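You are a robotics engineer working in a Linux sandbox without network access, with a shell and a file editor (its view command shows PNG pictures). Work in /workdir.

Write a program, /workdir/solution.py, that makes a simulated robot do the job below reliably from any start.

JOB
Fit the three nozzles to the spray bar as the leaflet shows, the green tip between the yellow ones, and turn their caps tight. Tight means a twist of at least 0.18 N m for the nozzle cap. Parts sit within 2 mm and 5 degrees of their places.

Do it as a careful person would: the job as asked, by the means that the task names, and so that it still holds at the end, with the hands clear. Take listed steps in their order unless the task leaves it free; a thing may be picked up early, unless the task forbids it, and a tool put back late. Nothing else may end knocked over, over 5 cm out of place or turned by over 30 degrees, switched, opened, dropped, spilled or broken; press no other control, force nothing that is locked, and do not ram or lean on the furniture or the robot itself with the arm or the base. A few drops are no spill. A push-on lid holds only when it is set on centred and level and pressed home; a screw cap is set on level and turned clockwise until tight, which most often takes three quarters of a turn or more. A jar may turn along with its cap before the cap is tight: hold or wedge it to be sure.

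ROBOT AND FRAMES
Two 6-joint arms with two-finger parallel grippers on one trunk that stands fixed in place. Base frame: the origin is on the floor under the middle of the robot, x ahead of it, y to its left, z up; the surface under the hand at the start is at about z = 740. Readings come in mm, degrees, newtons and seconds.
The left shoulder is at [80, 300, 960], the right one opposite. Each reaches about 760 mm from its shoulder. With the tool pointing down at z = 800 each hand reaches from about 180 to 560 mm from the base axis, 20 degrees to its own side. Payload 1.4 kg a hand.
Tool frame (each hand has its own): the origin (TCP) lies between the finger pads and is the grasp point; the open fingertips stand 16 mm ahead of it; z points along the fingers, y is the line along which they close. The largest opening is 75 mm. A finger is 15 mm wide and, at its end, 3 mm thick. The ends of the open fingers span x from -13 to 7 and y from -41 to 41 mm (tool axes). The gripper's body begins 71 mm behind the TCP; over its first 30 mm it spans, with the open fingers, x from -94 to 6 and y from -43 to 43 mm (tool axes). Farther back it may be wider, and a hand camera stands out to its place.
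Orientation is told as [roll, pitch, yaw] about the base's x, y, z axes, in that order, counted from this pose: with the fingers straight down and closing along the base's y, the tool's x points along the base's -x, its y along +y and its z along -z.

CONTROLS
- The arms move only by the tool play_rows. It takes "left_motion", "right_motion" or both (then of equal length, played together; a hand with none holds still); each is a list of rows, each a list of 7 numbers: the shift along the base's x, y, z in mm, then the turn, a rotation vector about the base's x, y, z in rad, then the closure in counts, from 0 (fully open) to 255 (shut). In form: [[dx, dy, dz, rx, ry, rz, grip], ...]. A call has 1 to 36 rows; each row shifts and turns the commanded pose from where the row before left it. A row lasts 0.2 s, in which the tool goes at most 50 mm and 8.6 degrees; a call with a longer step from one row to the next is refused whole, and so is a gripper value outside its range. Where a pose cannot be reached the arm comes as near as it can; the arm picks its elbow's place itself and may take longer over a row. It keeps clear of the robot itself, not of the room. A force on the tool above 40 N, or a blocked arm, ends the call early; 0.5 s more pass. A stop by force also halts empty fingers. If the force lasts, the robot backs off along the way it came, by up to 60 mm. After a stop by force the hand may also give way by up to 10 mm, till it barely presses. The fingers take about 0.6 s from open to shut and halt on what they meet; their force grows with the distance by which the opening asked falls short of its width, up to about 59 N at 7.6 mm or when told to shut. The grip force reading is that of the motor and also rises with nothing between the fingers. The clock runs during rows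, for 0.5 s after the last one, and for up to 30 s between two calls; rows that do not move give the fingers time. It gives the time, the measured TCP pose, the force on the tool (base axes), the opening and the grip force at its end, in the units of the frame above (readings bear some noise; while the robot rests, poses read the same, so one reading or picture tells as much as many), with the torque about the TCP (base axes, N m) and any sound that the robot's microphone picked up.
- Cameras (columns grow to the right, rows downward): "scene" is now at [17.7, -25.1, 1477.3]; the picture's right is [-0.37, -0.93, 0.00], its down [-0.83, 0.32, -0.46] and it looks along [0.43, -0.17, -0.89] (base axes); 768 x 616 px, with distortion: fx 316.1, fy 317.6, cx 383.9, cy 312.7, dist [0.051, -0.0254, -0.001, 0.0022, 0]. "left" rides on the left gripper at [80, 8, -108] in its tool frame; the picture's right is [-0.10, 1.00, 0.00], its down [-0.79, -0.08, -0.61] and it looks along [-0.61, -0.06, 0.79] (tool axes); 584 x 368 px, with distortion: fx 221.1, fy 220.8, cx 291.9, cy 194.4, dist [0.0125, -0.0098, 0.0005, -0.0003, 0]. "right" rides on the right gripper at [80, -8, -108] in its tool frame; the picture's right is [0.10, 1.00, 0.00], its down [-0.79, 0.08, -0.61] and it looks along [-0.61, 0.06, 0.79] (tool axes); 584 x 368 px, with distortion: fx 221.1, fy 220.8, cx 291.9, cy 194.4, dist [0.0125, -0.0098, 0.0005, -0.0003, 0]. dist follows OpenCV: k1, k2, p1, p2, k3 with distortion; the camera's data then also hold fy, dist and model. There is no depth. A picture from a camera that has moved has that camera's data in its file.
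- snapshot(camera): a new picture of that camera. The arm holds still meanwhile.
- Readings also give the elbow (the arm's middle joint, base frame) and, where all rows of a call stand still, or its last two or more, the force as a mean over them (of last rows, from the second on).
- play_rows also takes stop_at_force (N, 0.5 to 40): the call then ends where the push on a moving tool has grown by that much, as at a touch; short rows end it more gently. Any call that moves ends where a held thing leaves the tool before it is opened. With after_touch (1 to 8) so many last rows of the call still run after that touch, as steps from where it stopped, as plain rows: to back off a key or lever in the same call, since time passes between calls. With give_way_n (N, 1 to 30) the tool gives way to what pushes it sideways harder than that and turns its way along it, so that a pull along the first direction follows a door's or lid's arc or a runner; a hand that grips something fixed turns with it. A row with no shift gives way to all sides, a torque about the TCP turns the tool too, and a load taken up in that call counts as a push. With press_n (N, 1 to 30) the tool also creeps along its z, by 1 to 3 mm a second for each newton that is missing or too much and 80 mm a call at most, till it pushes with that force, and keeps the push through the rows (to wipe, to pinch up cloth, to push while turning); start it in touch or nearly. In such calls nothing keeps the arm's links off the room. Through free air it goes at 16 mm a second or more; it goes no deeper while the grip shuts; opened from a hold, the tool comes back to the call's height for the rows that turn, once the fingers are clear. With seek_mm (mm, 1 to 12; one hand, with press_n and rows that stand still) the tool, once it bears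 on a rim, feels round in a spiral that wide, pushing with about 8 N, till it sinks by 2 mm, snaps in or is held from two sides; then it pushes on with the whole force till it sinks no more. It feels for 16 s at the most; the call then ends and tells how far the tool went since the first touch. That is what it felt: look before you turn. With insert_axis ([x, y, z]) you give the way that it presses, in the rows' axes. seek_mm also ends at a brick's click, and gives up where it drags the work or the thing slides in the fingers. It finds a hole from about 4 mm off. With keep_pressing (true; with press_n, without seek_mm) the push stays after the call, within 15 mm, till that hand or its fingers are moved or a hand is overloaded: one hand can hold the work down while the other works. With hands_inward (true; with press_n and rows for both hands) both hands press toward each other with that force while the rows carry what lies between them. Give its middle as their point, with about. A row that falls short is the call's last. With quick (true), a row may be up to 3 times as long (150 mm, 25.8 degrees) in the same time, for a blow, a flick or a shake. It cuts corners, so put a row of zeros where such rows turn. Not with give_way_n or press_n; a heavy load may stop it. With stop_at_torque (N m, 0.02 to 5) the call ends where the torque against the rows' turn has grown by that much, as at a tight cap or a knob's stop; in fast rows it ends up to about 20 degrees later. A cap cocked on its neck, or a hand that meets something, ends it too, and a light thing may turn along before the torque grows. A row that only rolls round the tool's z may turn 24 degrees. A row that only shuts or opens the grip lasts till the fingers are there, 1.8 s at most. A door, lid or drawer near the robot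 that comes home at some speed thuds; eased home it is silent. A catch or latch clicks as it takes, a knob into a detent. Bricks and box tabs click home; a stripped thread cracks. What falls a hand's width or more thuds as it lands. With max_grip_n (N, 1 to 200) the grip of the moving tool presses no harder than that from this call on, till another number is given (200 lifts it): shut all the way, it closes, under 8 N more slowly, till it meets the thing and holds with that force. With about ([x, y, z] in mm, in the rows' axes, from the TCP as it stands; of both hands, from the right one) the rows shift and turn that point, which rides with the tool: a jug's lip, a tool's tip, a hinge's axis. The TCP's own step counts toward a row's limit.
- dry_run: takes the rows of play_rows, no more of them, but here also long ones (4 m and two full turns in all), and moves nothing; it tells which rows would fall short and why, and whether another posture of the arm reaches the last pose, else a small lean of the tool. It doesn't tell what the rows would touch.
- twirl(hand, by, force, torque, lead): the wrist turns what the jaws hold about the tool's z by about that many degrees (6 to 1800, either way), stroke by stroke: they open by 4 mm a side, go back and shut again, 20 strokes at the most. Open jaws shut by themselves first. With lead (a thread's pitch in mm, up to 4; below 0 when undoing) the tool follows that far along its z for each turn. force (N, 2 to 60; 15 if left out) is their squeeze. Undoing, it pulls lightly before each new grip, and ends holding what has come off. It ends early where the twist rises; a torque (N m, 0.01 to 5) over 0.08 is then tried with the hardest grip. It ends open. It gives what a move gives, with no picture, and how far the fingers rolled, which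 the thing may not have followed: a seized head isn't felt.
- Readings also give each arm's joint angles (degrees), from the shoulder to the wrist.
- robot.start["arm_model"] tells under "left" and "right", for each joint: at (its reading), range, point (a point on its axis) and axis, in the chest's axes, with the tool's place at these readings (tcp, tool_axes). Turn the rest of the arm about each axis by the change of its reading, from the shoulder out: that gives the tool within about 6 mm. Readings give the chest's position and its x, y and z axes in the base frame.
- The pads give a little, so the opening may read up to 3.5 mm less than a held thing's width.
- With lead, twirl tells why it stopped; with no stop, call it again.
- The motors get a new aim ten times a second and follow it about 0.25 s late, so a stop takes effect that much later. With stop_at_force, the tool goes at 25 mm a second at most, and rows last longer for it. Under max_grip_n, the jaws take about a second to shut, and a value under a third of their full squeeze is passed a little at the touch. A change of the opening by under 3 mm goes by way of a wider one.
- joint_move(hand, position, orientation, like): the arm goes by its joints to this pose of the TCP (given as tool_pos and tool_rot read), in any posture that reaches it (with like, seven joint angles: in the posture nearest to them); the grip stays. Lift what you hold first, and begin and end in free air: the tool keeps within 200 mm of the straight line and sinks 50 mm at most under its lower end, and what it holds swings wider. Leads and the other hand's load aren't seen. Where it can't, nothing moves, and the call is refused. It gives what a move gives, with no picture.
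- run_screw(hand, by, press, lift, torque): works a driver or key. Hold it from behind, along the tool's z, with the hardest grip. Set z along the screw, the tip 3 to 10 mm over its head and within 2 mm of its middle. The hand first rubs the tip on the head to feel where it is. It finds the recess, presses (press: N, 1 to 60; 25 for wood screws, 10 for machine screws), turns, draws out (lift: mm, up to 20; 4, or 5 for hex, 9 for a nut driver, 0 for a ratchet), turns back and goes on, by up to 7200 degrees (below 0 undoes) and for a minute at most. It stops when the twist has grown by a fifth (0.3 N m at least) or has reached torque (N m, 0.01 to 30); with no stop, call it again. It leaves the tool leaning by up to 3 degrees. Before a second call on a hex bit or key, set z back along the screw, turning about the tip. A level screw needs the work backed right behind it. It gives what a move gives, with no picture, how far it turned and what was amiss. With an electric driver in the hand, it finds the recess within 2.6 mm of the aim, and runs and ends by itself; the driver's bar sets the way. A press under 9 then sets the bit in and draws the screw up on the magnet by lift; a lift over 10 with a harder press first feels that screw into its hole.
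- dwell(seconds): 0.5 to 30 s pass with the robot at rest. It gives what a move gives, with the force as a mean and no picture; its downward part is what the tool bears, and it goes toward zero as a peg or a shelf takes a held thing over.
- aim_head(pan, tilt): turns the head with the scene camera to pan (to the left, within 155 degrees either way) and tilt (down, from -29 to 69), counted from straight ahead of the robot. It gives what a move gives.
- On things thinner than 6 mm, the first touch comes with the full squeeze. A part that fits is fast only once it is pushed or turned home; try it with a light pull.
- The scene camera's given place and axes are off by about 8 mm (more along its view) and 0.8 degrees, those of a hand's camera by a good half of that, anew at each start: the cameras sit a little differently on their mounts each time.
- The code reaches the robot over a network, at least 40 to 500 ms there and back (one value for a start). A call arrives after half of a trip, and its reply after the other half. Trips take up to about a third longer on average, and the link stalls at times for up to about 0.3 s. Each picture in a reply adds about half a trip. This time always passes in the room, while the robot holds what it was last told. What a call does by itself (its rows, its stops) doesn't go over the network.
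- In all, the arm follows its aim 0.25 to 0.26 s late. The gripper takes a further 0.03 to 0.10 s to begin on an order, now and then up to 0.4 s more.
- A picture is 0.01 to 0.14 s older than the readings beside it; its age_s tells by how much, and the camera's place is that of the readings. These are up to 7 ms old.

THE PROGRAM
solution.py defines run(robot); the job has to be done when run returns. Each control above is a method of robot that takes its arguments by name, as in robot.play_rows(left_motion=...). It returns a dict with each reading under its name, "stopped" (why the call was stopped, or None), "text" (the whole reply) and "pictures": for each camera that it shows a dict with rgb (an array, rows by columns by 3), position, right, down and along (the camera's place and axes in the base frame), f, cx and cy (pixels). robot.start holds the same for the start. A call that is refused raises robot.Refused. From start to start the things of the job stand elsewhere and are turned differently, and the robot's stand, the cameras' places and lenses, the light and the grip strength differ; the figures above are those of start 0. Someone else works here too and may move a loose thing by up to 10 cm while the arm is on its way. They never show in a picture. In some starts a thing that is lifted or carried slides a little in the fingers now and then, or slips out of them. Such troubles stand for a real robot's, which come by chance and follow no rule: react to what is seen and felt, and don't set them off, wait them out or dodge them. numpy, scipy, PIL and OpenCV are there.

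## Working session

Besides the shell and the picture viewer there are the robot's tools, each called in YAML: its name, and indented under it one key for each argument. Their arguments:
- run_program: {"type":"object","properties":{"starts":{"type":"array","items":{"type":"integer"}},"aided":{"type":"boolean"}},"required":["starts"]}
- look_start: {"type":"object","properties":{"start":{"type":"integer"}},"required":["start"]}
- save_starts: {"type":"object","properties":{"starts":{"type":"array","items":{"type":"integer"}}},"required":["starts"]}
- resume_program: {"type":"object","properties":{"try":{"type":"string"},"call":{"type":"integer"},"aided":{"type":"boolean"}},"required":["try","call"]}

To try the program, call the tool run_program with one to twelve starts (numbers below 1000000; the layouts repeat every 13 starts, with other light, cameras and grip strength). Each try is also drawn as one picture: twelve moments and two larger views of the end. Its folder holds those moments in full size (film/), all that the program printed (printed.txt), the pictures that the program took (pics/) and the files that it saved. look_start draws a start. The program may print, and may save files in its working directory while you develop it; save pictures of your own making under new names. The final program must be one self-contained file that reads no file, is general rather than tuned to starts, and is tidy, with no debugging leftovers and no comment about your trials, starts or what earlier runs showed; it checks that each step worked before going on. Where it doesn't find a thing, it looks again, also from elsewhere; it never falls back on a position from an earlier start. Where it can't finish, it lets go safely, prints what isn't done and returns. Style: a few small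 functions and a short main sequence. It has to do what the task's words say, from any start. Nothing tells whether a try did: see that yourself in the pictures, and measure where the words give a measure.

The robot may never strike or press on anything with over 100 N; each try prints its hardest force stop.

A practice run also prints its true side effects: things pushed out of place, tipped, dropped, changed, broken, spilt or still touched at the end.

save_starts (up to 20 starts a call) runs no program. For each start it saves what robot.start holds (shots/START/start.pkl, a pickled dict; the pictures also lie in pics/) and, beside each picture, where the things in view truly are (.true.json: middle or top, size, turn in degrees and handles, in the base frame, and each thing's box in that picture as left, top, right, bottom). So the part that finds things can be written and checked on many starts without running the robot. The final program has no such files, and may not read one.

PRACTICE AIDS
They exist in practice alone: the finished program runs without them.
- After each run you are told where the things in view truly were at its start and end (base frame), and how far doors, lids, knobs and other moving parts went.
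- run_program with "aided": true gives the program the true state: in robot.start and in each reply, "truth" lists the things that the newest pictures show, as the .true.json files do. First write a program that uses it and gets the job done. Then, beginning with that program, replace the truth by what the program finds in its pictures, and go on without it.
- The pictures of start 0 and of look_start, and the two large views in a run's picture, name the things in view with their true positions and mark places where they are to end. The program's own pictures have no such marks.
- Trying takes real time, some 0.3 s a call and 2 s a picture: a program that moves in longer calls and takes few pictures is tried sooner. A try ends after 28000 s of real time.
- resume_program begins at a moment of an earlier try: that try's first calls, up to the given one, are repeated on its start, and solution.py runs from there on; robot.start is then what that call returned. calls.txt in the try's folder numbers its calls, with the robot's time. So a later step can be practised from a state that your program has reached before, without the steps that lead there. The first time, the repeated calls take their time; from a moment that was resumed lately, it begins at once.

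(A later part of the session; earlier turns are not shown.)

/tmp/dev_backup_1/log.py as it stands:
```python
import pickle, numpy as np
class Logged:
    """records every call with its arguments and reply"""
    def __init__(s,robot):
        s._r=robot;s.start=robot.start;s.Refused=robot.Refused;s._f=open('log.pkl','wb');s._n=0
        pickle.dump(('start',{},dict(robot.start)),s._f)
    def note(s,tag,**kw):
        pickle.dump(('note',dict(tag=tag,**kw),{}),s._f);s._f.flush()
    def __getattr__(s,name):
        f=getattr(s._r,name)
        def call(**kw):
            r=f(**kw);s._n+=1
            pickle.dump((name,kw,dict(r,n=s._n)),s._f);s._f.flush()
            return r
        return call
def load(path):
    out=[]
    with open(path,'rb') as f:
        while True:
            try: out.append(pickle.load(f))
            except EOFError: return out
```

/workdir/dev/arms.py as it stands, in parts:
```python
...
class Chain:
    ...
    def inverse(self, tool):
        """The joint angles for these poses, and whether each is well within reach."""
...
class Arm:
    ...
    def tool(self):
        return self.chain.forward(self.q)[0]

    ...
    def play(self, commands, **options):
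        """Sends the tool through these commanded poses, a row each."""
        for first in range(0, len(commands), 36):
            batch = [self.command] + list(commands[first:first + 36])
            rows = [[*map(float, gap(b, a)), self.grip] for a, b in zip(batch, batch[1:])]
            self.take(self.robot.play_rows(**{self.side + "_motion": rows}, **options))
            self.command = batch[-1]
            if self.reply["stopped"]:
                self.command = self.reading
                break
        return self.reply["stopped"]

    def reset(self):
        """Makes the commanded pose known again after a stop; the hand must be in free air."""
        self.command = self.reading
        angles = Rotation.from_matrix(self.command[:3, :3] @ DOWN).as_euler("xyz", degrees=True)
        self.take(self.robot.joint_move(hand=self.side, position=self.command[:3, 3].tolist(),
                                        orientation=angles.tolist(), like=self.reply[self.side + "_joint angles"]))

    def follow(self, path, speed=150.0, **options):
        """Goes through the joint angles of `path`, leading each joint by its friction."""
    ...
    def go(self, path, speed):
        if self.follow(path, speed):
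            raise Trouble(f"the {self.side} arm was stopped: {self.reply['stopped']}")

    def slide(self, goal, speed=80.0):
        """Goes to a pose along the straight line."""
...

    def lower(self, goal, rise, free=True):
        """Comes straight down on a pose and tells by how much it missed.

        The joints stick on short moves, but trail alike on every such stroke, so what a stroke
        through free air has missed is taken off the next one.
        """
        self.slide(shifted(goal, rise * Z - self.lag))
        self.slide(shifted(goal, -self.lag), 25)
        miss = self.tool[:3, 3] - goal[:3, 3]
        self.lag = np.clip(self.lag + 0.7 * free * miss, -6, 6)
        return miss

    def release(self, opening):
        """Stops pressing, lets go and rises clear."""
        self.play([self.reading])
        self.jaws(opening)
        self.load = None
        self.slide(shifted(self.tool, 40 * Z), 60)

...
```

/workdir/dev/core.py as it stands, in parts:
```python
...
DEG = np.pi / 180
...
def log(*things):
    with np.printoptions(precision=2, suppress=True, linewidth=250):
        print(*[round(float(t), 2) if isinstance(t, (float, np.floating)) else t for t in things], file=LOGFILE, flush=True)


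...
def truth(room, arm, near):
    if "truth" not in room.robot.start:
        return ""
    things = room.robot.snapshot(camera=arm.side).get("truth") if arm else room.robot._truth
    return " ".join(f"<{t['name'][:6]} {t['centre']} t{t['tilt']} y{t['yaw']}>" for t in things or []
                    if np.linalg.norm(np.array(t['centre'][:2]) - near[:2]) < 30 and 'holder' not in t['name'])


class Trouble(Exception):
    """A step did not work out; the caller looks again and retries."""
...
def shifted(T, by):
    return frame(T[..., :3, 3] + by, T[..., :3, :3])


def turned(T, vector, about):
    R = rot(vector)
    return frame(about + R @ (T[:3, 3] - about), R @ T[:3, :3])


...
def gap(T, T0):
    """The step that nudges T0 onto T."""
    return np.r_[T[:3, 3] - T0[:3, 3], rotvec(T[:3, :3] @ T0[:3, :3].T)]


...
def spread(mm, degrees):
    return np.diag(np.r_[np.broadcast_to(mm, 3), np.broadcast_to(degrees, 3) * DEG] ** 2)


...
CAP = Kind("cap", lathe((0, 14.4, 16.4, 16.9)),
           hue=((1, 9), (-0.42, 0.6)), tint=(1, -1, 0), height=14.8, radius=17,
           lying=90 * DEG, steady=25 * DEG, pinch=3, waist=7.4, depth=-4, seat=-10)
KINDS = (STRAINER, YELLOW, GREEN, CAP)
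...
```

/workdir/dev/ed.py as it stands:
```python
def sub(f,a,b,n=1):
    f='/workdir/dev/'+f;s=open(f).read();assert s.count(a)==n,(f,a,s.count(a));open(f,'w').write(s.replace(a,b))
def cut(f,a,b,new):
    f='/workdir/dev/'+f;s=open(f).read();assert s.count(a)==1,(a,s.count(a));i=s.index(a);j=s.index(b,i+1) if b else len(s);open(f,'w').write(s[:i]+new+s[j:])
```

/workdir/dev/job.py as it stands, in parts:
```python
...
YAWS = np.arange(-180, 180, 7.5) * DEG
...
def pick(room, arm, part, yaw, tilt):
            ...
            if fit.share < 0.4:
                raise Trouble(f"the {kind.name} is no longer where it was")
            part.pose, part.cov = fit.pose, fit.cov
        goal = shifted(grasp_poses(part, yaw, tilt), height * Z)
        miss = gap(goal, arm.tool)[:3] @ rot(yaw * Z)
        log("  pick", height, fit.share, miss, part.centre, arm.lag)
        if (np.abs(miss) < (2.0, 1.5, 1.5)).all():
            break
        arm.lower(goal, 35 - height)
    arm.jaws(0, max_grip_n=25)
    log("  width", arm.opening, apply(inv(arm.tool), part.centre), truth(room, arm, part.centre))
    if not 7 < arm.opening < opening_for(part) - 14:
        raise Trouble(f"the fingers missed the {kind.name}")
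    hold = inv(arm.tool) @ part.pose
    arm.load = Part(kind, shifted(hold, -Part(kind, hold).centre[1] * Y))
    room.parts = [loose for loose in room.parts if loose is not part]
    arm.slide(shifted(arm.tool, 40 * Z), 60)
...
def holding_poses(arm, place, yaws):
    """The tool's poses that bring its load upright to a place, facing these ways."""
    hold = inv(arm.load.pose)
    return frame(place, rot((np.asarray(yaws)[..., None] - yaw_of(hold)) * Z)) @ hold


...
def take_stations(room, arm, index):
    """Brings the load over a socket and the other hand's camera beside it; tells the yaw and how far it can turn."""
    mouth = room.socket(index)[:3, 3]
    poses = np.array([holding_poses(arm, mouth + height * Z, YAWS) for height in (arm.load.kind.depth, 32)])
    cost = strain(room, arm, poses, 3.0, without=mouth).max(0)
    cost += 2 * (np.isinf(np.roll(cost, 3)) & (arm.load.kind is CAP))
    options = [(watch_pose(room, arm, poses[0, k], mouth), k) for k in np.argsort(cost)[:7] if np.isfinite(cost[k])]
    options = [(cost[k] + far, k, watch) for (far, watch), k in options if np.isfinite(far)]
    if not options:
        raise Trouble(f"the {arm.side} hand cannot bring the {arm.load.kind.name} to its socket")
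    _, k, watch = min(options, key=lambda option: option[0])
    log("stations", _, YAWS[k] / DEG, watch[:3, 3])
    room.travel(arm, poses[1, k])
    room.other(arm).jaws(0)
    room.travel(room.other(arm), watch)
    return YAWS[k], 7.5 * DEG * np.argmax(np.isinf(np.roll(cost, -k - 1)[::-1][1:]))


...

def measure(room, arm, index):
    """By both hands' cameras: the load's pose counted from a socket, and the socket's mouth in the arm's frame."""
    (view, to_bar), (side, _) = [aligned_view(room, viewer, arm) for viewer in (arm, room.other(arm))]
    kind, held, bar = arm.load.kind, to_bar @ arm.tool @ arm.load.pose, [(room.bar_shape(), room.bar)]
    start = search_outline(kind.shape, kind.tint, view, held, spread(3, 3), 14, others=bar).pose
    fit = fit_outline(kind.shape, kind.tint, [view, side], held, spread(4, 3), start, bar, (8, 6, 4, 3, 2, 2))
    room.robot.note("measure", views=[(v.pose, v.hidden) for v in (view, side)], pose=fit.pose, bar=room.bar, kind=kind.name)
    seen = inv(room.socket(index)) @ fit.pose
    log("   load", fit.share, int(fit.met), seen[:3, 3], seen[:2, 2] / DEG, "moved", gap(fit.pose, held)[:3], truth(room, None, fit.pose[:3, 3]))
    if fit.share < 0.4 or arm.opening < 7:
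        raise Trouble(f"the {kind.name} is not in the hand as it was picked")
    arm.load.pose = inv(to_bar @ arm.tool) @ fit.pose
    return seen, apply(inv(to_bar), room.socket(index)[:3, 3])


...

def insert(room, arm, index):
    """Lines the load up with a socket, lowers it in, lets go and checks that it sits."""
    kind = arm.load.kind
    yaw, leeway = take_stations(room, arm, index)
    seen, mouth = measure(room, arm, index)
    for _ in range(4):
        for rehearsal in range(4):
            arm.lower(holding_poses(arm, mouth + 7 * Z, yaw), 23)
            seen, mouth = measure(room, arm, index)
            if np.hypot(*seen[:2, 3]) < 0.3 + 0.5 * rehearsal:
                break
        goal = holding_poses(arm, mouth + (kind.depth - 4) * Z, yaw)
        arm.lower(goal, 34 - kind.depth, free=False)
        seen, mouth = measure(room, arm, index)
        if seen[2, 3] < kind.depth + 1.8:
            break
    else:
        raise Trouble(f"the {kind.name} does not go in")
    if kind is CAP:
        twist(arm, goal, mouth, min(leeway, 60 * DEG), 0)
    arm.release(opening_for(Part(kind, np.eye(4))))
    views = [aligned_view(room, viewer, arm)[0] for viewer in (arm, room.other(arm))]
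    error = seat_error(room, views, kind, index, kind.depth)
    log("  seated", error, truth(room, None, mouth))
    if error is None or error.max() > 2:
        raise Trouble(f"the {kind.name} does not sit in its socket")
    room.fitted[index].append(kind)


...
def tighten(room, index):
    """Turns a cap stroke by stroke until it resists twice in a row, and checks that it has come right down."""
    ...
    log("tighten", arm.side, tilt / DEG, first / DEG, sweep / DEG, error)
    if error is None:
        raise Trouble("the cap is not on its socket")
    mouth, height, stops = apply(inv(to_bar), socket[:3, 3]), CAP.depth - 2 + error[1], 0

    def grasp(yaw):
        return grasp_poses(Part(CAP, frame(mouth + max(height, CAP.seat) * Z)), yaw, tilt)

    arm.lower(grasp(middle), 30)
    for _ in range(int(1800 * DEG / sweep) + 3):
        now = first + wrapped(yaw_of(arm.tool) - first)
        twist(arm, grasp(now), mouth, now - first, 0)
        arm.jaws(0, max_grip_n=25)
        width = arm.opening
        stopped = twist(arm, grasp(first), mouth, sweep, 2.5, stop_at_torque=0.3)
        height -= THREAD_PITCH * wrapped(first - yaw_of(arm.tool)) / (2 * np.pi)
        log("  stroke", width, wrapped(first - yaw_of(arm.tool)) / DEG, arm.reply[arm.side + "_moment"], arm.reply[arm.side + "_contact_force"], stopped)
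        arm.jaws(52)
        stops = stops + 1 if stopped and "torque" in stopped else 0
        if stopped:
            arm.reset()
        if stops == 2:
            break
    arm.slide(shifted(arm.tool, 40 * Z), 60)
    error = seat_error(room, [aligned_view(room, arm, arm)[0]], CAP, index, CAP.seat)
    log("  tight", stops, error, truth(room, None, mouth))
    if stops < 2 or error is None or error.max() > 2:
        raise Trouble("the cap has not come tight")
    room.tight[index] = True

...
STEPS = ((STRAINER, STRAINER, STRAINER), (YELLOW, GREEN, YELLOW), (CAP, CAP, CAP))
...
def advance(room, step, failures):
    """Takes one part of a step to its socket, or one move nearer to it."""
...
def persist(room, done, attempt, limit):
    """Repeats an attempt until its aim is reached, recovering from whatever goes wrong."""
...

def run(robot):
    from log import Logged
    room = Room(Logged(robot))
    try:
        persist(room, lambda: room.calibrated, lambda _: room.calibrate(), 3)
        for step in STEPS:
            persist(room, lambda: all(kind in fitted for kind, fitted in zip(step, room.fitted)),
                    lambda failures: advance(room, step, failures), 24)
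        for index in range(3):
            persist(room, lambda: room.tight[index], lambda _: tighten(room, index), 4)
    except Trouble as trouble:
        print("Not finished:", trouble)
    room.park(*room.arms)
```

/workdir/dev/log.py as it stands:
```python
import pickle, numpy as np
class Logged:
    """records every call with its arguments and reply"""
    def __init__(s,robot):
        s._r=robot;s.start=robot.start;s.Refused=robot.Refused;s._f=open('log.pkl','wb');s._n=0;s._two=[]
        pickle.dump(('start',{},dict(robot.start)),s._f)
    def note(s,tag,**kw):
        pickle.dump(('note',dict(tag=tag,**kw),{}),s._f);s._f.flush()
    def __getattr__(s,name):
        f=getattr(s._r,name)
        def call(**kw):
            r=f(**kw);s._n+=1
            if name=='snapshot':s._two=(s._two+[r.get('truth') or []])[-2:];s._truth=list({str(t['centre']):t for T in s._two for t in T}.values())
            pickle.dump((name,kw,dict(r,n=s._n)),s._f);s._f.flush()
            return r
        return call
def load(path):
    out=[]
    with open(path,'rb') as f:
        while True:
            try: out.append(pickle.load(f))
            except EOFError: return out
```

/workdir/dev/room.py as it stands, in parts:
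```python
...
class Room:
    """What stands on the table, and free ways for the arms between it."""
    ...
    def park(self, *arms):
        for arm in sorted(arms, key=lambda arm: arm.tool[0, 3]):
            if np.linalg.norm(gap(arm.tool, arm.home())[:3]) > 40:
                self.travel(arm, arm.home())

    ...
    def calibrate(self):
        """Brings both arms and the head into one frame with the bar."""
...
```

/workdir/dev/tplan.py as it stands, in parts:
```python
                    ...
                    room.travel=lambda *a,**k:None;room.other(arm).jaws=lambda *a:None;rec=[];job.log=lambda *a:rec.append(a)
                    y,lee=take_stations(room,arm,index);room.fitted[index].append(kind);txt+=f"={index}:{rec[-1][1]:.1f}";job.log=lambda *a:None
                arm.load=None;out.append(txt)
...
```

```bash
cd /workdir; d=$(ls -d runs/* | tail -1); grep -v ^sight $d/dev.txt | sed 's/<blue[^>]*>//g' | cut -c1-210 | sed -n '91,160p' | grep -v "no hand can look"
```

```text
  width 33.1 [6.12 0.01 9.25] <nozzle [496.0, -238.0, 748.0] t0 y177.0>
stations 1.72 37.5 [420.97 125.43 893.29]
   load 0.79 68 [ 1.09 -5.86 28.78] [1.07 1.89] moved [ 0.46  0.34 -0.25] <yellow [540.0, 110.0, 829.0] t0 y-145.0> <nozzle [541.0, 105.0, 861.0] t2 y-139.0>
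   load 0.74 62 [-0.92  0.13  6.02] [-0.1   1.72] moved [-0.59 -0.51 -0.33] <yellow [540.0, 110.0, 829.0] t0 y-145.0> <nozzle [540.0, 110.0, 838.0] t1 y-139.0> <nozzle [539.0, 110.0, 837.0] t1 y-139.0>
   load 0.8 68 [-1.62  3.75  6.66] [ 0.33 -1.43] moved [0.43 0.28 0.3 ] <yellow [540.0, 110.0, 829.0] t0 y-145.0> <nozzle [538.0, 114.0, 839.0] t3 y-138.0>
   load 0.79 67 [-0.54  0.02  7.09] [-0.58  0.41] moved [-0.01 -0.05 -0.03] <yellow [540.0, 110.0, 829.0] t0 y-145.0> <nozzle [540.0, 110.0, 839.0] t1 y-138.0> <nozzle [539.0, 110.0, 839.0] t1 y-138.0>
   load 0.87 72 [-0.22 -0.18 -5.15] [-0.21  0.13] moved [-0.12  0.   -0.13] <yellow [540.0, 110.0, 829.0] t0 y-145.0> <nozzle [540.0, 110.0, 827.0] t0 y-138.0>
   seat fit 0.83 109.0 [-0.38  0.19 -1.12] [-1.72  0.67]
  seated [ 0.42 -1.12] <yellow [540.0, 110.0, 829.0] t0 y-145.0> <nozzle [540.0, 110.0, 827.0] t0 y-162.0>
inspect right cap 1.01 [ 357.76 -273.07  745.31] [-0.  0.  1.]
plan cap [ 357.76 -273.07  745.31] -> 1 1.21 right 7.5 40.0 True
  pick 15 0.95 [  1.56  -0.32 -28.31] [ 358.61 -274.2   745.76] [0. 0. 0.]
  pick 0 0.89 [  1.33   1.41 -13.49] [ 357.62 -272.97  745.77] [-1.5  -0.25 -1.05]
  pick 0 0.92 [ 1.19 -0.27  0.96] [ 358.12 -272.71  745.69] [-2.03  0.01 -1.78]
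  width 32.7 [ 1.59  0.03 10.49] <nozzle [362.0, -269.0, 748.0] t0 y-113.0>
stations 1.71 30.0 [422.5   31.89 893.29]
   load 0.83 58 [-3.34 -5.49 30.65] [1.38 1.79] moved [-0.54 -0.26  0.28] <green  [540.0, 0.0, 829.0] t0 y-177.0> <nozzle [537.0, -5.0, 862.0] t2 y-90.0>
   load 0.95 64 [-1.68  0.16  6.92] [ 0.33 -1.88] moved [ 0.09  0.1  -0.16] <green  [540.0, 0.0, 829.0] t0 y-177.0> <nozzle [538.0, 0.0, 839.0] t2 y-90.0>
   load 0.87 61 [-1.08 -0.27  5.37] [-0.47 -0.31] moved [ 0.21  0.15 -0.03] <green  [540.0, 0.0, 829.0] t0 y-177.0> <nozzle [539.0, -1.0, 837.0] t1 y-90.0>
   load 0.92 64 [-0.63  1.37  6.75] [0.36 0.08] moved [-0.23 -0.09  0.18] <green  [539.0, 0.0, 829.0] t0 y-178.0> <nozzle [540.0, 1.0, 839.0] t2 y-90.0>
   load 0.91 64 [-1.26  2.12  6.19] [ 0.58 -0.97] moved [-0.01 -0.16 -0.15] <green  [539.0, 0.0, 829.0] t0 y-178.0> <nozzle [539.0, 2.0, 838.0] t2 y-89.0>
   load 0.89 58 [ 0.53  1.2  -0.87] [-0.24 -0.46] moved [ 0.15  0.14 -0.03] <green  [540.0, 0.0, 830.0] t0 y-178.0> <nozzle [540.0, 1.0, 831.0] t1 y-89.0>
   load 0.94 64 [-0.45  0.52  6.63] [ 0.17 -0.13] moved [-0.15  0.07  0.12] <green  [539.0, 0.0, 829.0] t0 y-178.0> <nozzle [540.0, 0.0, 839.0] t2 y-89.0> <nozzle [540.0, 0.0, 838.0] t2 y-89.0>
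   load 0.94 66 [-0.61  0.35  6.59] [-0.28 -0.36] moved [0.06 0.04 0.07] <green  [539.0, 0.0, 829.0] t0 y-178.0> <nozzle [540.0, 0.0, 838.0] t1 y-89.0>
   load 0.9 61 [ 0.96  1.47 -0.57] [-0.29 -0.96] moved [ 0.09 -0.07 -0.12] <green  [540.0, 1.0, 829.0] t1 y-178.0> <nozzle [541.0, 1.0, 831.0] t1 y-89.0> <green  [540.0, 0.0, 829.0] t1 y-178.0>
   load 0.75 54 [-0.92 -1.23  6.05] [-0.31 -0.64] moved [-0.69 -0.17  0.17] <green  [539.0, 0.0, 829.0] t0 y-180.0> <nozzle [539.0, -1.0, 837.0] t2 y-89.0>
   load 0.85 59 [0.87 0.34 8.87] [0.72 0.52] moved [ 0.59  0.53 -0.05] <green  [539.0, 0.0, 829.0] t0 y-180.0> <nozzle [541.0, 0.0, 841.0] t3 y-90.0>
   load 0.84 58 [-1.64  1.94  7.87] [ 0.89 -0.22] moved [ 0.02 -0.19 -0.02] <green  [539.0, 0.0, 829.0] t0 y-180.0> <nozzle [539.0, 2.0, 840.0] t2 y-89.0>
   load 0.87 60 [-2.02 -0.23  5.31] [ 0.   -0.88] moved [-0.05 -0.29 -0.11] <green  [539.0, 0.0, 829.0] t0 y-180.0> <nozzle [538.0, 0.0, 837.0] t2 y-89.0>
   load 0.8 54 [ 0.12  0.09 -5.08] [-0.88 -0.21] moved [ 0.02  0.05 -0.15] <green  [540.0, 0.0, 829.0] t0 y-179.0> <nozzle [540.0, 0.0, 827.0] t0 y-89.0>
TROUBLE row 1 steps farther than a row can; nothing moved
TROUBLE the right arm was stopped: stopped in row 7 (right hand): the held thing left the tool; the commanded pose is now the measured one
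inspect right cap 1.04 [ 553.4  -427.73  742.44] [-0.01  0.    1.  ]
plan cap [ 553.4  -427.73  742.44] -> 1 1.19 right -15.0 40.0 True
  pick 15 0.86 [  1.33  -2.61 -20.79] [ 553.04 -427.93  744.96] [0. 0. 0.]
  pick 0 0.88 [ -0.94  -0.27 -16.27] [ 552.58 -427.49  744.31] [0.35 0.33 0.43]
  pick 0 0.91 [-0.09  0.83  0.43] [ 552.46 -426.59  744.62] [0.17 0.39 0.35]
  width 32.7 [2.99 0.87 9.66] <nozzle [560.0, -416.0, 748.0] t0 y70.0>
stations 1.71 30.0 [422.5   31.89 893.29]
   load 0.88 75 [-1.22 -1.51 33.28] [0.08 1.76] moved [-0.28 -0.02  0.01] <green  [540.0, 0.0, 829.0] t0 y-179.0> <nozzle [540.0, 0.0, 827.0] t0 y-95.0> <nozzle [539.0, -1.0, 865.0] t1 y114.0>
   load 0.38 36 [0.55 0.84 4.57] [1.57 0.31] moved [-0.18 -0.45 -6.17] <green  [540.0, 0.0, 829.0] t0 y-179.0> <nozzle [540.0, 0.0, 827.0] t0 y-95.0> <nozzle [541.0, 1.0, 843.0] t1 y115.0>
TROUBLE the cap is not in the hand as it was picked
  set down 0.67 [290.  50. 751.] 40.0 5 [ 1.83  3.   -0.17]
  stands <nozzle [287.0, 54.0, 748.0] t0 y141.0>
inspect left cap 1.02 [292.85  47.34 746.2 ] [ 0.01 -0.01  1.  ]
plan cap [292.85  47.34 746.2 ] -> 1 1.22 right 52.5 40.0 True
  pick 15 0.91 [  3.51   3.85 -29.41] [291.68  52.87 748.1 ] [0. 0. 0.]
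  pick 0 0.89 [  2.87   0.2  -13.3 ] [292.44  52.15 748.01] [-0.59 -2.2  -1.25]
  pick 0 0.91 [ 0.1 -0.2 -1.6] [292.13  52.62 748.04] [-0.97 -1.86 -0.11]
  pick 0 0.89 [-1.32 -0.21 -0.09] [292.49  52.44 748.06] [-0.27 -1.16 -0.03]
  width 33.1 [ 3.61 -1.05  9.29] <nozzle [286.0, 55.0, 748.0] t0 y141.0>
stations 1.75 30.0 [437.42  62.34 893.29]
   load 0.8 52 [-2.41 -0.23 32.21] [0.5  2.04] moved [-0.49  0.04  0.24] <green  [540.0, 0.0, 829.0] t0 y-179.0> <nozzle [540.0, 0.0, 827.0] t0 y-95.0> <nozzle [538.0, 0.0, 864.0] t2 y118.0>
   load 0.42 37 [0.37 0.56 4.69] [2.35 1.23] moved [-0.27 -2.06 -5.83] <green  [540.0, 0.0, 829.0] t0 y-179.0> <nozzle [540.0, 0.0, 827.0] t0 y-95.0> <nozzle [541.0, 2.0, 842.0] t1 y118.0>
   load 0.69 86 [-0.22  0.4  -5.38] [-0.17 -0.93] moved [  1.2    2.18 -11.58] <green  [540.0, 0.0, 829.0] t0 y-179.0> <nozzle [540.0, 0.0, 827.0] t0 y-95.0> <nozzle [539.0, 0.0, 844.0] t3 y118.0>
   load 0.71 87 [-0.37  0.24 -5.43] [ 0.42 -0.43] moved [-2.32  1.78  1.03] <green  [540.0, 0.0, 829.0] t0 y-179.0> <nozzle [540.0, 0.0, 827.0] t0 y-95.0> <nozzle [541.0, -2.0, 843.0] t3 y118.0>
TROUBLE row 1 steps farther than a row can; nothing moved
  set down 0.68 [290.  50. 751.] 45.0 5 [-1.27 -0.82 -6.03]
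  set down 0.68 [290.  50. 751.] 45.0 9 [ -1.09  -3.08 -11.79]
  set down 0.68 [290.  50. 751.] 45.0 13 [ -1.85  -1.59 -14.72]
  set down 0.68 [290.  50. 751.] 45.0 17 [ -0.    -0.22 -15.56]
  stands <nozzle [284.0, 50.0, 748.0] t0 y145.0>
inspect left cap 1.0 [290.25  43.81 746.78] [ 0.02 -0.01  1.  ]
plan cap [290.25  43.81 746.78] -> 1 1.22 right 52.5 40.0 True
  pick 15 0.86 [  2.37   4.5  -28.25] [288.47  48.82 748.4 ] [0. 0. 0.]
  pick 0 0.88 [  0.58   0.15 -13.51] [288.55  48.78 748.22] [-0.11 -0.43 -1.17]
  pick 0 0.88 [ 0.23 -0.09 -0.86] [288.01  49.16 748.16] [-0.65 -0.26 -0.6 ]
  width 33.1 [ 2.71  0.01 10.77] <nozzle [284.0, 50.0, 748.0] t0 y145.0>
stations 1.75 30.0 [437.42  62.34 893.29]
   load 0.87 65 [-1.41  1.   31.52] [1.   0.79] moved [-0.01  0.43 -0.14] <green  [540.0, -1.0, 829.0] t0 y179.0> <nozzle [540.0, 0.0, 827.0] t0 y-96.0> <nozzle [538.0, 1.0, 863.0] t1 y122.0> <nozzle [539.0, 1.
```

```bash
cd /workdir/dev; python3 - <<'E'
from log import load
import numpy as np,collections,os,glob
L=[x for x in load('../runs/016_start22/log.pkl') if x[0]!='note']
print(collections.Counter(n for n,k,r in L))
t=0;T=collections.Counter();rows=0
for n,k,r in L[1:]:
    dt=r['time_s']-t;t=r['time_s'];T[n]+=dt
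    if n=='play_rows':rows+=len(k.get('left_motion') or k.get('right_motion'))
print(T,rows)
for i,(n,k,r) in enumerate(L):
    if r.get('stopped'):
        for n,k,r in L[i-4:i+1]:
            m=k.get('right_motion');print(r['n'],n,r['time_s'],m and np.round(np.sum(m,0),2),m and len(m),r['right_tool_pos'],r['right_tool_rot'],r['right_contact_force'],r['right_moment'],[l for l in r['text'].split('\n') if not l.startswith(('left','right_','time_s','chest','head'))])
        break
f=sorted(glob.glob('../runs/016_start22/pics/*.png'));m=np.array([os.path.getmtime(x) for x in f]);print(len(f),m.max()-m.min(),np.percentile(np.diff(np.sort(m)),[10,50,90]))
E
du -sh ../runs; df -h /workdir | tail -1; sed -n '1,3p' ../runs/016_start22/calls.txt | cut -c1-200
```

```text
Counter({'play_rows': 592, 'snapshot': 336, 'joint_move': 42, 'aim_head': 30, 'start': 1})
1.3G	../runs
/dev/vda        252G  3.4G   78G   5% /
1 2.2 s play_rows
2 5.2 s play_rows
3 6.3 s aim_headTraceback (most recent call last):
  File "<stdin>", line 7, in <module>
KeyError: 'time_s'
```

```bash
cd /workdir/dev; python3 - <<'E'
from log import load
import numpy as np,collections,os,glob
L=[x for x in load('../runs/016_start22/log.pkl') if x[0]!='note']
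t=0;T=collections.Counter();rows=0
for n,k,r in L[1:]:
    if 'time_s' not in r:continue
    dt=r['time_s']-t;t=r['time_s'];T[n]+=dt
    if n=='play_rows':rows+=len(k.get('left_motion') or k.get('right_motion'))
print(T,rows,[k for k in L[-9][2]][:3], [r.keys() for n,k,r in L if n=='snapshot'][0])
for i,(n,k,r) in enumerate(L):
    if r.get('stopped'):
        for n,k,r in L[i-5:i+1]:
            if n=='snapshot':continue
            m=k.get('right_motion');print(r['n'],n,r['time_s'],m and np.round(np.sum(m,0),2),m and len(m),r['right_tool_pos'],r['right_tool_rot'],r['right_contact_force'],r['right_moment'],[l for l in r['text'].split('\n') if not l.startswith(('left','right_','time_s','chest','head'))])
        break
f=sorted(glob.glob('../runs/016_start22/pics/*.png'));m=np.array([os.path.getmtime(x) for x in f]);print(len(f),m.max()-m.min(),np.percentile(np.diff(np.sort(m)),[10,50,90]))
E
```

```text
Counter({'play_rows': 1513.1999999999994, 'aim_head': 32.00000000000032, 'joint_move': 31.50000000000034}) 4764 ['stopped', 'text', 'time_s'] dict_keys(['stopped', 'text', 'taken', 'truth', 'pictures', 'n'])
472 joint_move 609.4 None None [534.9, 2.9, 840.6] [-1.8, -40.7, 6.4] [-3.8, -3.0, 0.9] [-0.04, -0.01, 0.1] []
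473 play_rows 610.1 [  0.   0.   0.   0.   0.   0. 255.] 1 [534.9, 2.9, 840.6] [-1.8, -40.7, 6.4] [-4.0, -2.8, 1.1] [-0.03, 0.0, 0.09] ["right joints allow a turn about the tool's z of: [90.0, 0.0]"]
474 play_rows 612.3 [ 3.610e+00 -1.760e+00  5.694e+01  2.000e-02 -3.000e-02  5.300e-01
  2.040e+03] 8 [538.9, -0.8, 843.7] [-2.7, -39.8, 35.7] [1.1, 2.5, -16.1] [0.04, -0.29, -0.12] ["right joints allow a turn about the tool's z of: [120.0, -110.0]"]
475 joint_move 613.1 None None [539.0, -0.3, 841.5] [-2.8, -39.8, 35.7] [1.6, 1.8, -1.0] [-0.06, 0.19, -0.01] []
476 play_rows 620.7 None None [538.9, -0.3, 841.4] [-2.7, -39.8, 35.5] [0.2, -0.3, -1.2] [0.05, -0.05, -0.05] []
477 play_rows 629.9 [-2.5527e+02  5.4840e+01 -5.1160e+01 -0.0000e+00 -4.0000e-02  4.8000e-01
  2.8050e+03] 11 [477.9, 38.2, 879.0] [-6.0, -42.8, 45.7] [-4.7, -3.8, -0.8] [0.07, -0.01, 0.1] ["right joints allow a turn about the tool's z of: [120.0, -110.0]", 'stopped in row 7 (right hand): the held thing left the tool; the commanded pose is now the measured one']
339 0.0 [0. 0. 0.]
```

```bash
cd /workdir/dev; python3 - <<'E'
from log import load
import numpy as np
np.set_printoptions(suppress=True,linewidth=200)
L=[x for x in load('../runs/016_start22/log.pkl') if x[0]!='note']
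for n,k,r in L:
    if r.get('n') in (467,470,471,472) and n!='snapshot':
        m=k.get('right_motion');print(r['n'],n,r['time_s'],r['right_tool_pos'],r['right_tool_rot'],r['right_joint angles'],r['right_moment'],[l for l in r['text'].split('\n') if not l.startswith(('left','right_','time_s','chest','head'))])
        if m:print(np.round(m,2))
t=0
print([(r['n'],round(r['time_s'])) for n,k,r in L[1:] if n=='aim_head'])
E
```

```text
470 play_rows 607.8 [534.9, 2.9, 840.6] [-1.8, -40.7, 6.5] [36.9, 48.3, 0.0, 74.1, 21.8, 110.9, 24.2] [-0.06, -0.03, 0.14] []
471 play_rows 608.6 [534.9, 3.0, 840.6] [-1.8, -40.7, 6.4] [36.9, 48.3, 0.0, 74.1, 21.8, 110.9, 24.3] [-0.05, 0.01, 0.1] []
472 joint_move 609.4 [534.9, 2.9, 840.6] [-1.8, -40.7, 6.4] [36.9, 48.3, 0.0, 74.1, 21.8, 110.9, 24.3] [-0.04, -0.01, 0.1] []
[(3, 6), (49, 74), (96, 133), (143, 194), (191, 265), (242, 329), (285, 388), (344, 461), (392, 526), (485, 641), (527, 708), (586, 799), (629, 873), (673, 936), (693, 974), (713, 1014), (733, 1053), (753, 1091), (773, 1130), (790, 1162), (810, 1201), (830, 1240), (850, 1279), (870, 1318), (890, 1356), (910, 1394), (930, 1433), (950, 1472), (967, 1505), (987, 1544)]
```

```bash
cd /workdir/dev; python3 - <<'E'
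from log import load
import numpy as np
np.set_printoptions(suppress=True,linewidth=200)
L=[x for x in load('../runs/016_start22/log.pkl') if x[0]!='note']
for n,k,r in L:
    if r.get('n') in (466,469,) and n!='snapshot':
        m=k.get('right_motion');print(r['n'],n,r['time_s'],r['right_tool_pos'],r['right_tool_rot'],r['right_joint angles'],r['right_moment'],[l for l in r['text'].split('\n') if not l.startswith(('left','right_','time_s','chest','head'))])
        if m:print(np.round(m,2))
t=0
for n,k,r in L[1:]:
    if 97<=r['n']<=143:
        if 'time_s' in r:
            m=k.get('right_motion') or k.get('left_motion') or [];print(f"{r['time_s']-t:.1f}({len(m)})",end=' ');t=r['time_s']
        else:print('pic',end=' ')
E
```

```text
469 play_rows 606.7 [534.9, 2.9, 840.6] [-1.7, -40.7, 6.5] [36.9, 48.2, 0.0, 74.1, 21.8, 110.9, 24.2] [-0.21, 0.01, 0.08] []
pic 135.8(2) 3.6(15) pic 2.5(9) pic 4.6(2) 1.9(7) pic 1.0(1) 1.7(6) pic 1.1(2) 2.2(8) pic 2.3(2) pic 1.8(6) 2.6(8) 1.0(2) 4.1(18) pic pic 1.6(2) 1.8(6) pic pic 1.4(2) 1.7(6) pic pic 1.5(2) 1.4(4) pic pic 1.5(2) 2.3(8) pic pic 1.2(1) 1.2(2) 1.8(6) pic pic 4.6(18) 4.5(20) 1.1(0) 
```

```bash
cd /workdir/dev; python3 - <<'E'
from log import load
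import numpy as np
np.set_printoptions(suppress=True,linewidth=200)
L=[x for x in load('../runs/016_start22/log.pkl') if x[0]!='note']
for n,k,r in L:
    if 463<=r.get('n',0)<=468 and n!='snapshot':
        m=k.get('right_motion');print(r['n'],n,r['time_s'],r['right_tool_pos'],r['right_tool_rot'],r['right_joint angles'],r['right_moment'],r['right_contact_force'],[l for l in r['text'].split('\n') if not l.startswith(('left','right_','time_s','chest','head'))])
        if m:print(len(m),np.round(np.sum(m,0),2))
E
sed -n '464,472p' ../runs/016_start22/calls.txt
```

```text
464 play_rows 600.9 [536.6, -1.6, 871.1] [-2.5, -39.2, 40.0] [31.7, 43.3, 0.0, 75.8, 21.7, 87.3, -6.4] [0.0, -0.03, 0.03] [3.9, 0.6, -1.5] ["right joints allow a turn about the tool's z of: [120.0, -110.0]"]
2 [  2.97   1.59  40.47  -0.    -0.01   0.   510.  ]
465 play_rows 603.0 [538.7, 0.5, 840.7] [-2.6, -39.6, 40.5] [31.8, 46.0, 0.0, 78.5, 15.9, 87.0, -6.7] [-0.05, -0.01, 0.02] [-1.5, -0.8, 2.7] ["right joints allow a turn about the tool's z of: [120.0, -110.0]"]
8 [  -1.72   -1.09  -54.18   -0.01    0.02    0.   2040.  ]
468 play_rows 605.9 [534.9, 2.9, 840.6] [-1.7, -40.7, 6.5] [36.8, 48.2, 0.0, 74.2, 21.8, 110.8, 24.2] [-0.41, 0.09, 0.05] [-2.2, -2.9, 0.7] ['right hand out of reach, approached as far as the arm can: row 8 (row 8: the arm would meet the other arm; short by 1.0 mm and 6.0 degrees)', "right joints allow a turn about the tool's z of: [90.0, 0.0]"]
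11 [  -7.81    4.49    0.85    0.01   -0.     -1.04 2805.  ]
464 600.9 s play_rows
465 603.0 s play_rows
466 603.1 s snapshot
467 603.4 s snapshot
468 605.9 s play_rows
469 606.7 s play_rows
470 607.8 s play_rows
471 608.6 s play_rows
472 609.4 s joint_move
```

```bash
cd /workdir/dev; python3 - <<'E'
from ed import *
cut('arms.py','    def lower(self','    def release(','''    def lower(self, goal, rise, about, free=True):
        """Comes down on a pose, turning a little about the vertical through a point; tells by how much it missed.

        The joints stick on short moves. On such a stroke all of them move and trail alike each time,
        so what a stroke through free air has missed is taken off the next one.
        """
        poses = np.array([shifted(turned(goal, 0.2 * DEG * height * Z, about), height * Z - self.lag)
                          for height in np.linspace(rise, 0, int(rise / 4.5) + 2)])
        self.slide(poses[0])
        self.go(self.chain.inverse(poses[1:])[0], 25)
        miss = self.tool[:3, 3] - goal[:3, 3]
        self.lag = np.clip(self.lag + 0.75 * free * miss, -7, 7)
        return miss

''')
sub('arms.py','''            if self.reply["stopped"]:
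                self.command = self.reading
                break
        return self.reply["stopped"]
''','''            if self.reply["stopped"]:
                self.command = self.reading
                return self.reply["stopped"]
            if np.linalg.norm(gap(self.command, self.reading) / (30, 30, 30, 0.13, 0.13, 0.13)) > 1:
                self.reset()
                return "it fell short"
        return None
''')
sub('arms.py','"""Makes the commanded pose known again after a stop; the hand must be in free air."""','"""Makes the measured pose the commanded one."""')
sub('arms.py','''        """Sends the tool through these commanded poses, a row each."""''','''        """Sends the tool through these commanded poses, a row each; tells what stopped it, if anything did."""''')
sub('arms.py','''        if self.follow(path, speed):
            raise Trouble(f"the {self.side} arm was stopped: {self.reply['stopped']}")''','''        stopped = self.follow(path, speed)
        if stopped:
            raise Trouble(f"the {self.side} arm did not get there: {stopped}")''')
sub('job.py',"arm.lower(goal, 35 - height)","arm.lower(goal, 35 - height, part.centre)")
sub('job.py',"arm.lower(grasp(middle), 30)","arm.lower(grasp(middle), 30, mouth)")
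sub('job.py',"""        if stopped:
            arm.reset()
""","")
sub('job.py',"""        arm.reset()
""","")
sub('job.py',"""    cost += 2 * (np.isinf(np.roll(cost, 3)) & (arm.load.kind is CAP))
""","")
sub('job.py',"    return YAWS[k], 7.5 * DEG * np.argmax(np.isinf(np.roll(cost, -k - 1)[::-1][1:]))","    return YAWS[k]")
sub('job.py',"tells the yaw and how far it can turn","tells the yaw it chose")
sub('job.py',"def measure(room, arm, index):","def measure(room, arm, index, degrees):")
sub('job.py',"held, spread(3, 3), 14","held, spread(3, degrees), 14")
sub('job.py',"held, spread(4, 3), start","held, spread(4, degrees), start")
sub('core.py',"waist=7.4, depth=-4,","waist=7.4, depth=-5,")
cut('job.py','def insert(','    arm.release(opening_for','''def line_up(room, arm, index, yaw):
    """Rehearses the stroke into a socket, ending just above it, until it runs true; tells where the mouth is."""
    _, mouth = measure(room, arm, index, 2.5)
    for rehearsal in range(5):
        miss = arm.lower(holding_poses(arm, mouth + 7 * Z, yaw), 25, mouth)
        log("   miss", miss, truth(room, arm, mouth))
        if rehearsal == 0:
            _, mouth = measure(room, arm, index, 0.3)
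        elif np.hypot(*miss[:2]) < 0.6 + 0.3 * rehearsal:
            break
    return mouth


def insert(room, arm, index):
    """Lines the load up with a socket, lowers it in, lets go and checks that it sits."""
    kind, yaw = arm.load.kind, take_stations(room, arm, index)
    for _ in range(4):
        mouth = line_up(room, arm, index, yaw)
        miss = arm.lower(holding_poses(arm, mouth + (kind.depth - 4) * Z, yaw), 36 - kind.depth, mouth, free=False)
        log("   down", miss, truth(room, arm, mouth))
        if miss[2] < 5.8:
            break
        arm.slide(shifted(arm.tool, 20 * Z))
    else:
        raise Trouble(f"the {kind.name} does not go in")
''')
cut('job.py','def run(robot):',None,'''def work(room):
    try:
        persist(room, lambda: room.calibrated, lambda _: room.calibrate(), 3)
        for step in STEPS:
            persist(room, lambda: all(kind in fitted for kind, fitted in zip(step, room.fitted)),
                    lambda failures: advance(room, step, failures), 14)
        for index in range(3):
            persist(room, lambda: room.tight[index], lambda _: tighten(room, index), 4)
    except Trouble as trouble:
        print("Not finished:", trouble)
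    room.park(*room.arms)
''')
sub('log.py',"s._n+=1","s._n+=1;r['wall']=time.time()")
sub('log.py',"import pickle,","import time,pickle,")
sub('tplan.py',"y,lee=take","y=take")
E
cat > exp.py <<'E'
# dev harness: checkpoints before each main step
import job,pickle,copyreg,os,time,core
from job import *
from log import Logged
def _kind(name):return {k.name:k for k in KINDS}[name]
copyreg.pickle(Kind,lambda k:(_kind,(k.name,)))
def save(room,tag,args):
    r=room.robot;room.robot=None
    for a in room.arms:a.robot=None
    pickle.dump((room,tag,args),open(f'ck{r._n}_{tag}.pkl','wb'))
    log(f'== {tag} call {r._n} wall {time.time()-T0:.0f} cpu {time.process_time():.0f}')
    room.robot=r
    for a in room.arms:a.robot=r
T0=time.time()
def hook(name):
    f=getattr(job,name)
    def g(room,*args):save(room,name,args);return f(room,*args)
    setattr(job,name,g)
for n in ('advance','insert','tighten','recover'):hook(n)
def restore(robot,run,call):
    import glob
    room,tag,args=pickle.load(open(glob.glob(f'/workdir/runs/{run}/ck{call}_*.pkl')[0],'rb'));room.robot=robot=Logged(robot);robot._n=call
    for a in room.arms:a.robot=robot
    return room,args
def run(robot):job.work(Room(Logged(robot)))
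E
cat > ../solution.py <<'E'
import sys;sys.path.insert(0,'/workdir/dev')
from exp import run
E
```

```text
(no output)
```

run_program:
  starts: [14,17]
  aided: true

```text
start 14: the program ran to its end; ended at 1506 s after 684 calls; force stops 0; side effects: none; picture: runs/017_start14/film.png
truly, at the start (base frame, mm): blue strainer middle [689.0, 301.0, 753.0], turned 129.0 degrees; yellow nozzle tip middle [461.0, 157.0, 747.0], turned -179.0 degrees; blue strainer middle [380.0, 144.0, 753.0], turned 99.0 degrees; green nozzle tip middle [458.0, 305.0, 757.0], turned -92.0 degrees; blue strainer middle [359.0, -10.0, 753.0], turned -107.0 degrees; yellow nozzle tip middle [492.0, 136.0, 749.0], turned -103.0 degrees; nozzle cap middle [371.0, -334.0, 748.0], turned -83.0 degrees; nozzle cap middle [511.0, -586.0, 748.0], turned 126.0 degrees; nozzle cap middle [458.0, -293.0, 748.0], turned 6.0 degrees; nozzle parts holder middle [488.0, 254.0, 749.0], turned -92.0 degrees
truly, at the end (base frame, mm): yellow nozzle tip middle [540.0, -210.0, 829.0], turned -3.0 degrees; green nozzle tip middle [540.0, -100.0, 829.0], turned -131.0 degrees; yellow nozzle tip middle [540.0, 10.0, 829.0], turned -111.0 degrees; nozzle cap middle [540.0, -100.0, 821.0], turned -68.0 degrees; nozzle cap middle [540.0, -210.0, 821.0], turned 139.0 degrees; nozzle cap middle [540.0, 10.0, 821.0], turned 25.0 degrees; nozzle parts holder middle [488.0, 254.0, 749.0], turned -92.0 degrees

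start 17: the program ran to its end; ended at 524 s after 284 calls; force stops 0; side effects: none; picture: runs/017_start17/film.png
truly, at the start (base frame, mm): blue strainer middle [627.0, 8.0, 753.0], turned 45.0 degrees; yellow nozzle tip middle [353.0, 98.0, 757.0], turned -155.0 degrees; blue strainer middle [512.0, 285.0, 753.0], turned -42.0 degrees; green nozzle tip middle [414.0, 331.0, 749.0], turned -85.0 degrees; blue strainer middle [580.0, -37.0, 753.0], turned -22.0 degrees; yellow nozzle tip middle [360.0, 45.0, 757.0], turned -10.0 degrees; nozzle cap middle [429.0, -427.0, 748.0], turned 22.0 degrees; nozzle cap middle [369.0, -491.0, 748.0], turned 12.0 degrees; nozzle cap middle [532.0, -402.0, 748.0], turned -95.0 degrees; nozzle parts holder middle [372.0, 124.0, 749.0], turned -74.0 degrees
truly, at the end (base frame, mm): blue strainer middle [590.0, -79.0, 747.0], turned -7.0 degrees; yellow nozzle tip middle [353.0, 98.0, 757.0], turned -155.0 degrees; blue strainer middle [540.0, 10.0, 806.0], turned -77.0 degrees; green nozzle tip middle [414.0, 331.0, 749.0], turned -85.0 degrees; yellow nozzle tip middle [360.0, 45.0, 757.0], turned -10.0 degrees; nozzle cap middle [429.0, -427.0, 748.0], turned 22.0 degrees; nozzle cap middle [369.0, -491.0, 748.0], turned 12.0 degrees; nozzle cap middle [532.0, -402.0, 748.0], turned -95.0 degrees
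the blue strainer is no longer where it was; trying again
no hand can get at the blue strainer; trying again
no hand can get at the blue strainer; trying again
no hand can get at the blue strainer; trying again
no hand can get at the blue strainer; trying again
no hand can get at the blue strainer; trying again
no hand can get at the blue strainer; trying again
no hand can get at the blue strainer; trying again
no hand can get at the blue strainer; trying again
no hand can get at the blue strainer; trying again
no hand can get at the blue strainer; trying again
no hand can get at the blue strainer; trying again
Not finished: too much went wrong
```

```bash
cd /workdir; cat > dev/rep.sh <<'E'
#!/bin/bash
# rep.sh run-dir grep-pattern
grep -v ^sight /workdir/runs/$1/dev.txt | grep -E "$2" | sed -E 's/\.0([],> ])/\1/g; s/ +/ /g; s/nozzle/cap/g; s/, /,/g' | cut -c1-${3:-170}
E
chmod +x dev/rep.sh; for d in $(ls runs | tail -2); do echo $d; dev/rep.sh $d "TROUBLE|== (adv|tig)|tight|plan|set down|stands"; done
```

```text
017_start14
== advance call 48 wall 93 cpu 10
plan blue strainer [687.9 305.02 751.19] -> 0 1.18 left 0 40 True
== advance call 88 wall 170 cpu 19
plan blue strainer [376. 144.15 753.01] -> 1 1.18 right 52.5 40 True
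== advance call 134 wall 271 cpu 28
plan blue strainer [358.42 -9.37 754.8 ] -> 2 1.2 right 45 40 True
== advance call 176 wall 359 cpu 38
plan yellow tip [456.88 157.34 747.32] -> 0 15.32 left -3.05 25 False
 set down 10.1 [335. 50. 751.] -5 5 [ 0.18 -0. 3.66]
 stands <yellow [336,53,748] t102 y72>
== advance call 203 wall 430 cpu 52
plan yellow tip [490.15 137.59 748.46] -> 0 1.19 left -22.5 40 True
== advance call 247 wall 516 cpu 60
plan green tip [454.05 307.12 756.62] -> 1 1.32 left 0 45 True
== advance call 303 wall 630 cpu 71
plan yellow tip [332.26 52.87 747.66] -> 2 6.58 left 334.25 50 False
 set down 2.18 [290. 50. 751.] -30 5 [-0.76 0.86 0.65]
 stands <yellow [293,55,749] t0 y49>
== advance call 330 wall 706 cpu 85
plan yellow tip [288.96 54.87 751.55] -> 2 1.22 right 60 40 True
== advance call 378 wall 812 cpu 94
plan cap [ 457.61 -292.45 744.98] -> 0 1.21 right 0 40 True
== advance call 423 wall 912 cpu 103
plan cap [ 369.81 -333.35 745.27] -> 1 1.2 right -7.5 40 True
== advance call 468 wall 1005 cpu 112
plan cap [ 512.3 -585.27 747.75] -> 2 1.23 right -30 40 True
== tighten call 516 wall 1094 cpu 119
tighten left 40 22.5 105 [0.32 1.57]
 tight 2 [ 0.11 -1.18] <yellow [540,10,829] t0 y-111> <cap [540,10,827] t0 y37> <cap [540,10,821] t0 y25>
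== tighten call 572 wall 1242 cpu 120
tighten right 40 75 105 [0.24 1.83]
 tight 2 [ 0.75 -1.42] <green [540,-100,829] t0 y-131> <cap [540,-100,827] t0 y-53> <cap [540,-100,821] t0 y-68>
== tighten call 628 wall 1391 cpu 122
tighten right 40 60 105 [0.19 1.93]
 tight 2 [ 0.49 -1.52] <yellow [540,-210,829] t0 y-3> <cap [540,-210,827] t0 y154> <cap [540,-210,821] t0 y139>
017_start17
== advance call 48 wall 84 cpu 10
plan blue strainer [517.41 281.58 753.07] -> 0 1.2 left 0 40 True
== advance call 91 wall 156 cpu 19
plan blue strainer [629.22 -1.23 753.5 ] -> 1 2.6 left -15 45 True
TROUBLE the blue strainer is no longer where it was
== advance call 107 wall 189 cpu 26
plan blue strainer [579.64 -42.32 752.53] -> 1 7.9 right 37.5 25 True
== advance call 154 wall 279 cpu 37
TROUBLE no hand can get at the blue strainer
== advance call 167 wall 311 cpu 43
TROUBLE no hand can get at the blue strainer
== advance call 179 wall 338 cpu 50
TROUBLE no hand can get at the blue strainer
== advance call 191 wall 364 cpu 56
TROUBLE no hand can get at the blue strainer
== advance call 203 wall 391 cpu 63
TROUBLE no hand can get at the blue strainer
== advance call 215 wall 418 cpu 70
TROUBLE no hand can get at the blue strainer
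== advance call 227 wall 444 cpu 76
TROUBLE no hand can get at the blue strainer
== advance call 239 wall 470 cpu 82
TROUBLE no hand can get at the blue strainer
== advance call 251 wall 496 cpu 89
TROUBLE no hand can get at the blue strainer
== advance call 263 wall 521 cpu 95
TROUBLE no hand can get at the blue strainer
== advance call 275 wall 546 cpu 101
TROUBLE no hand can get at the blue strainer
```

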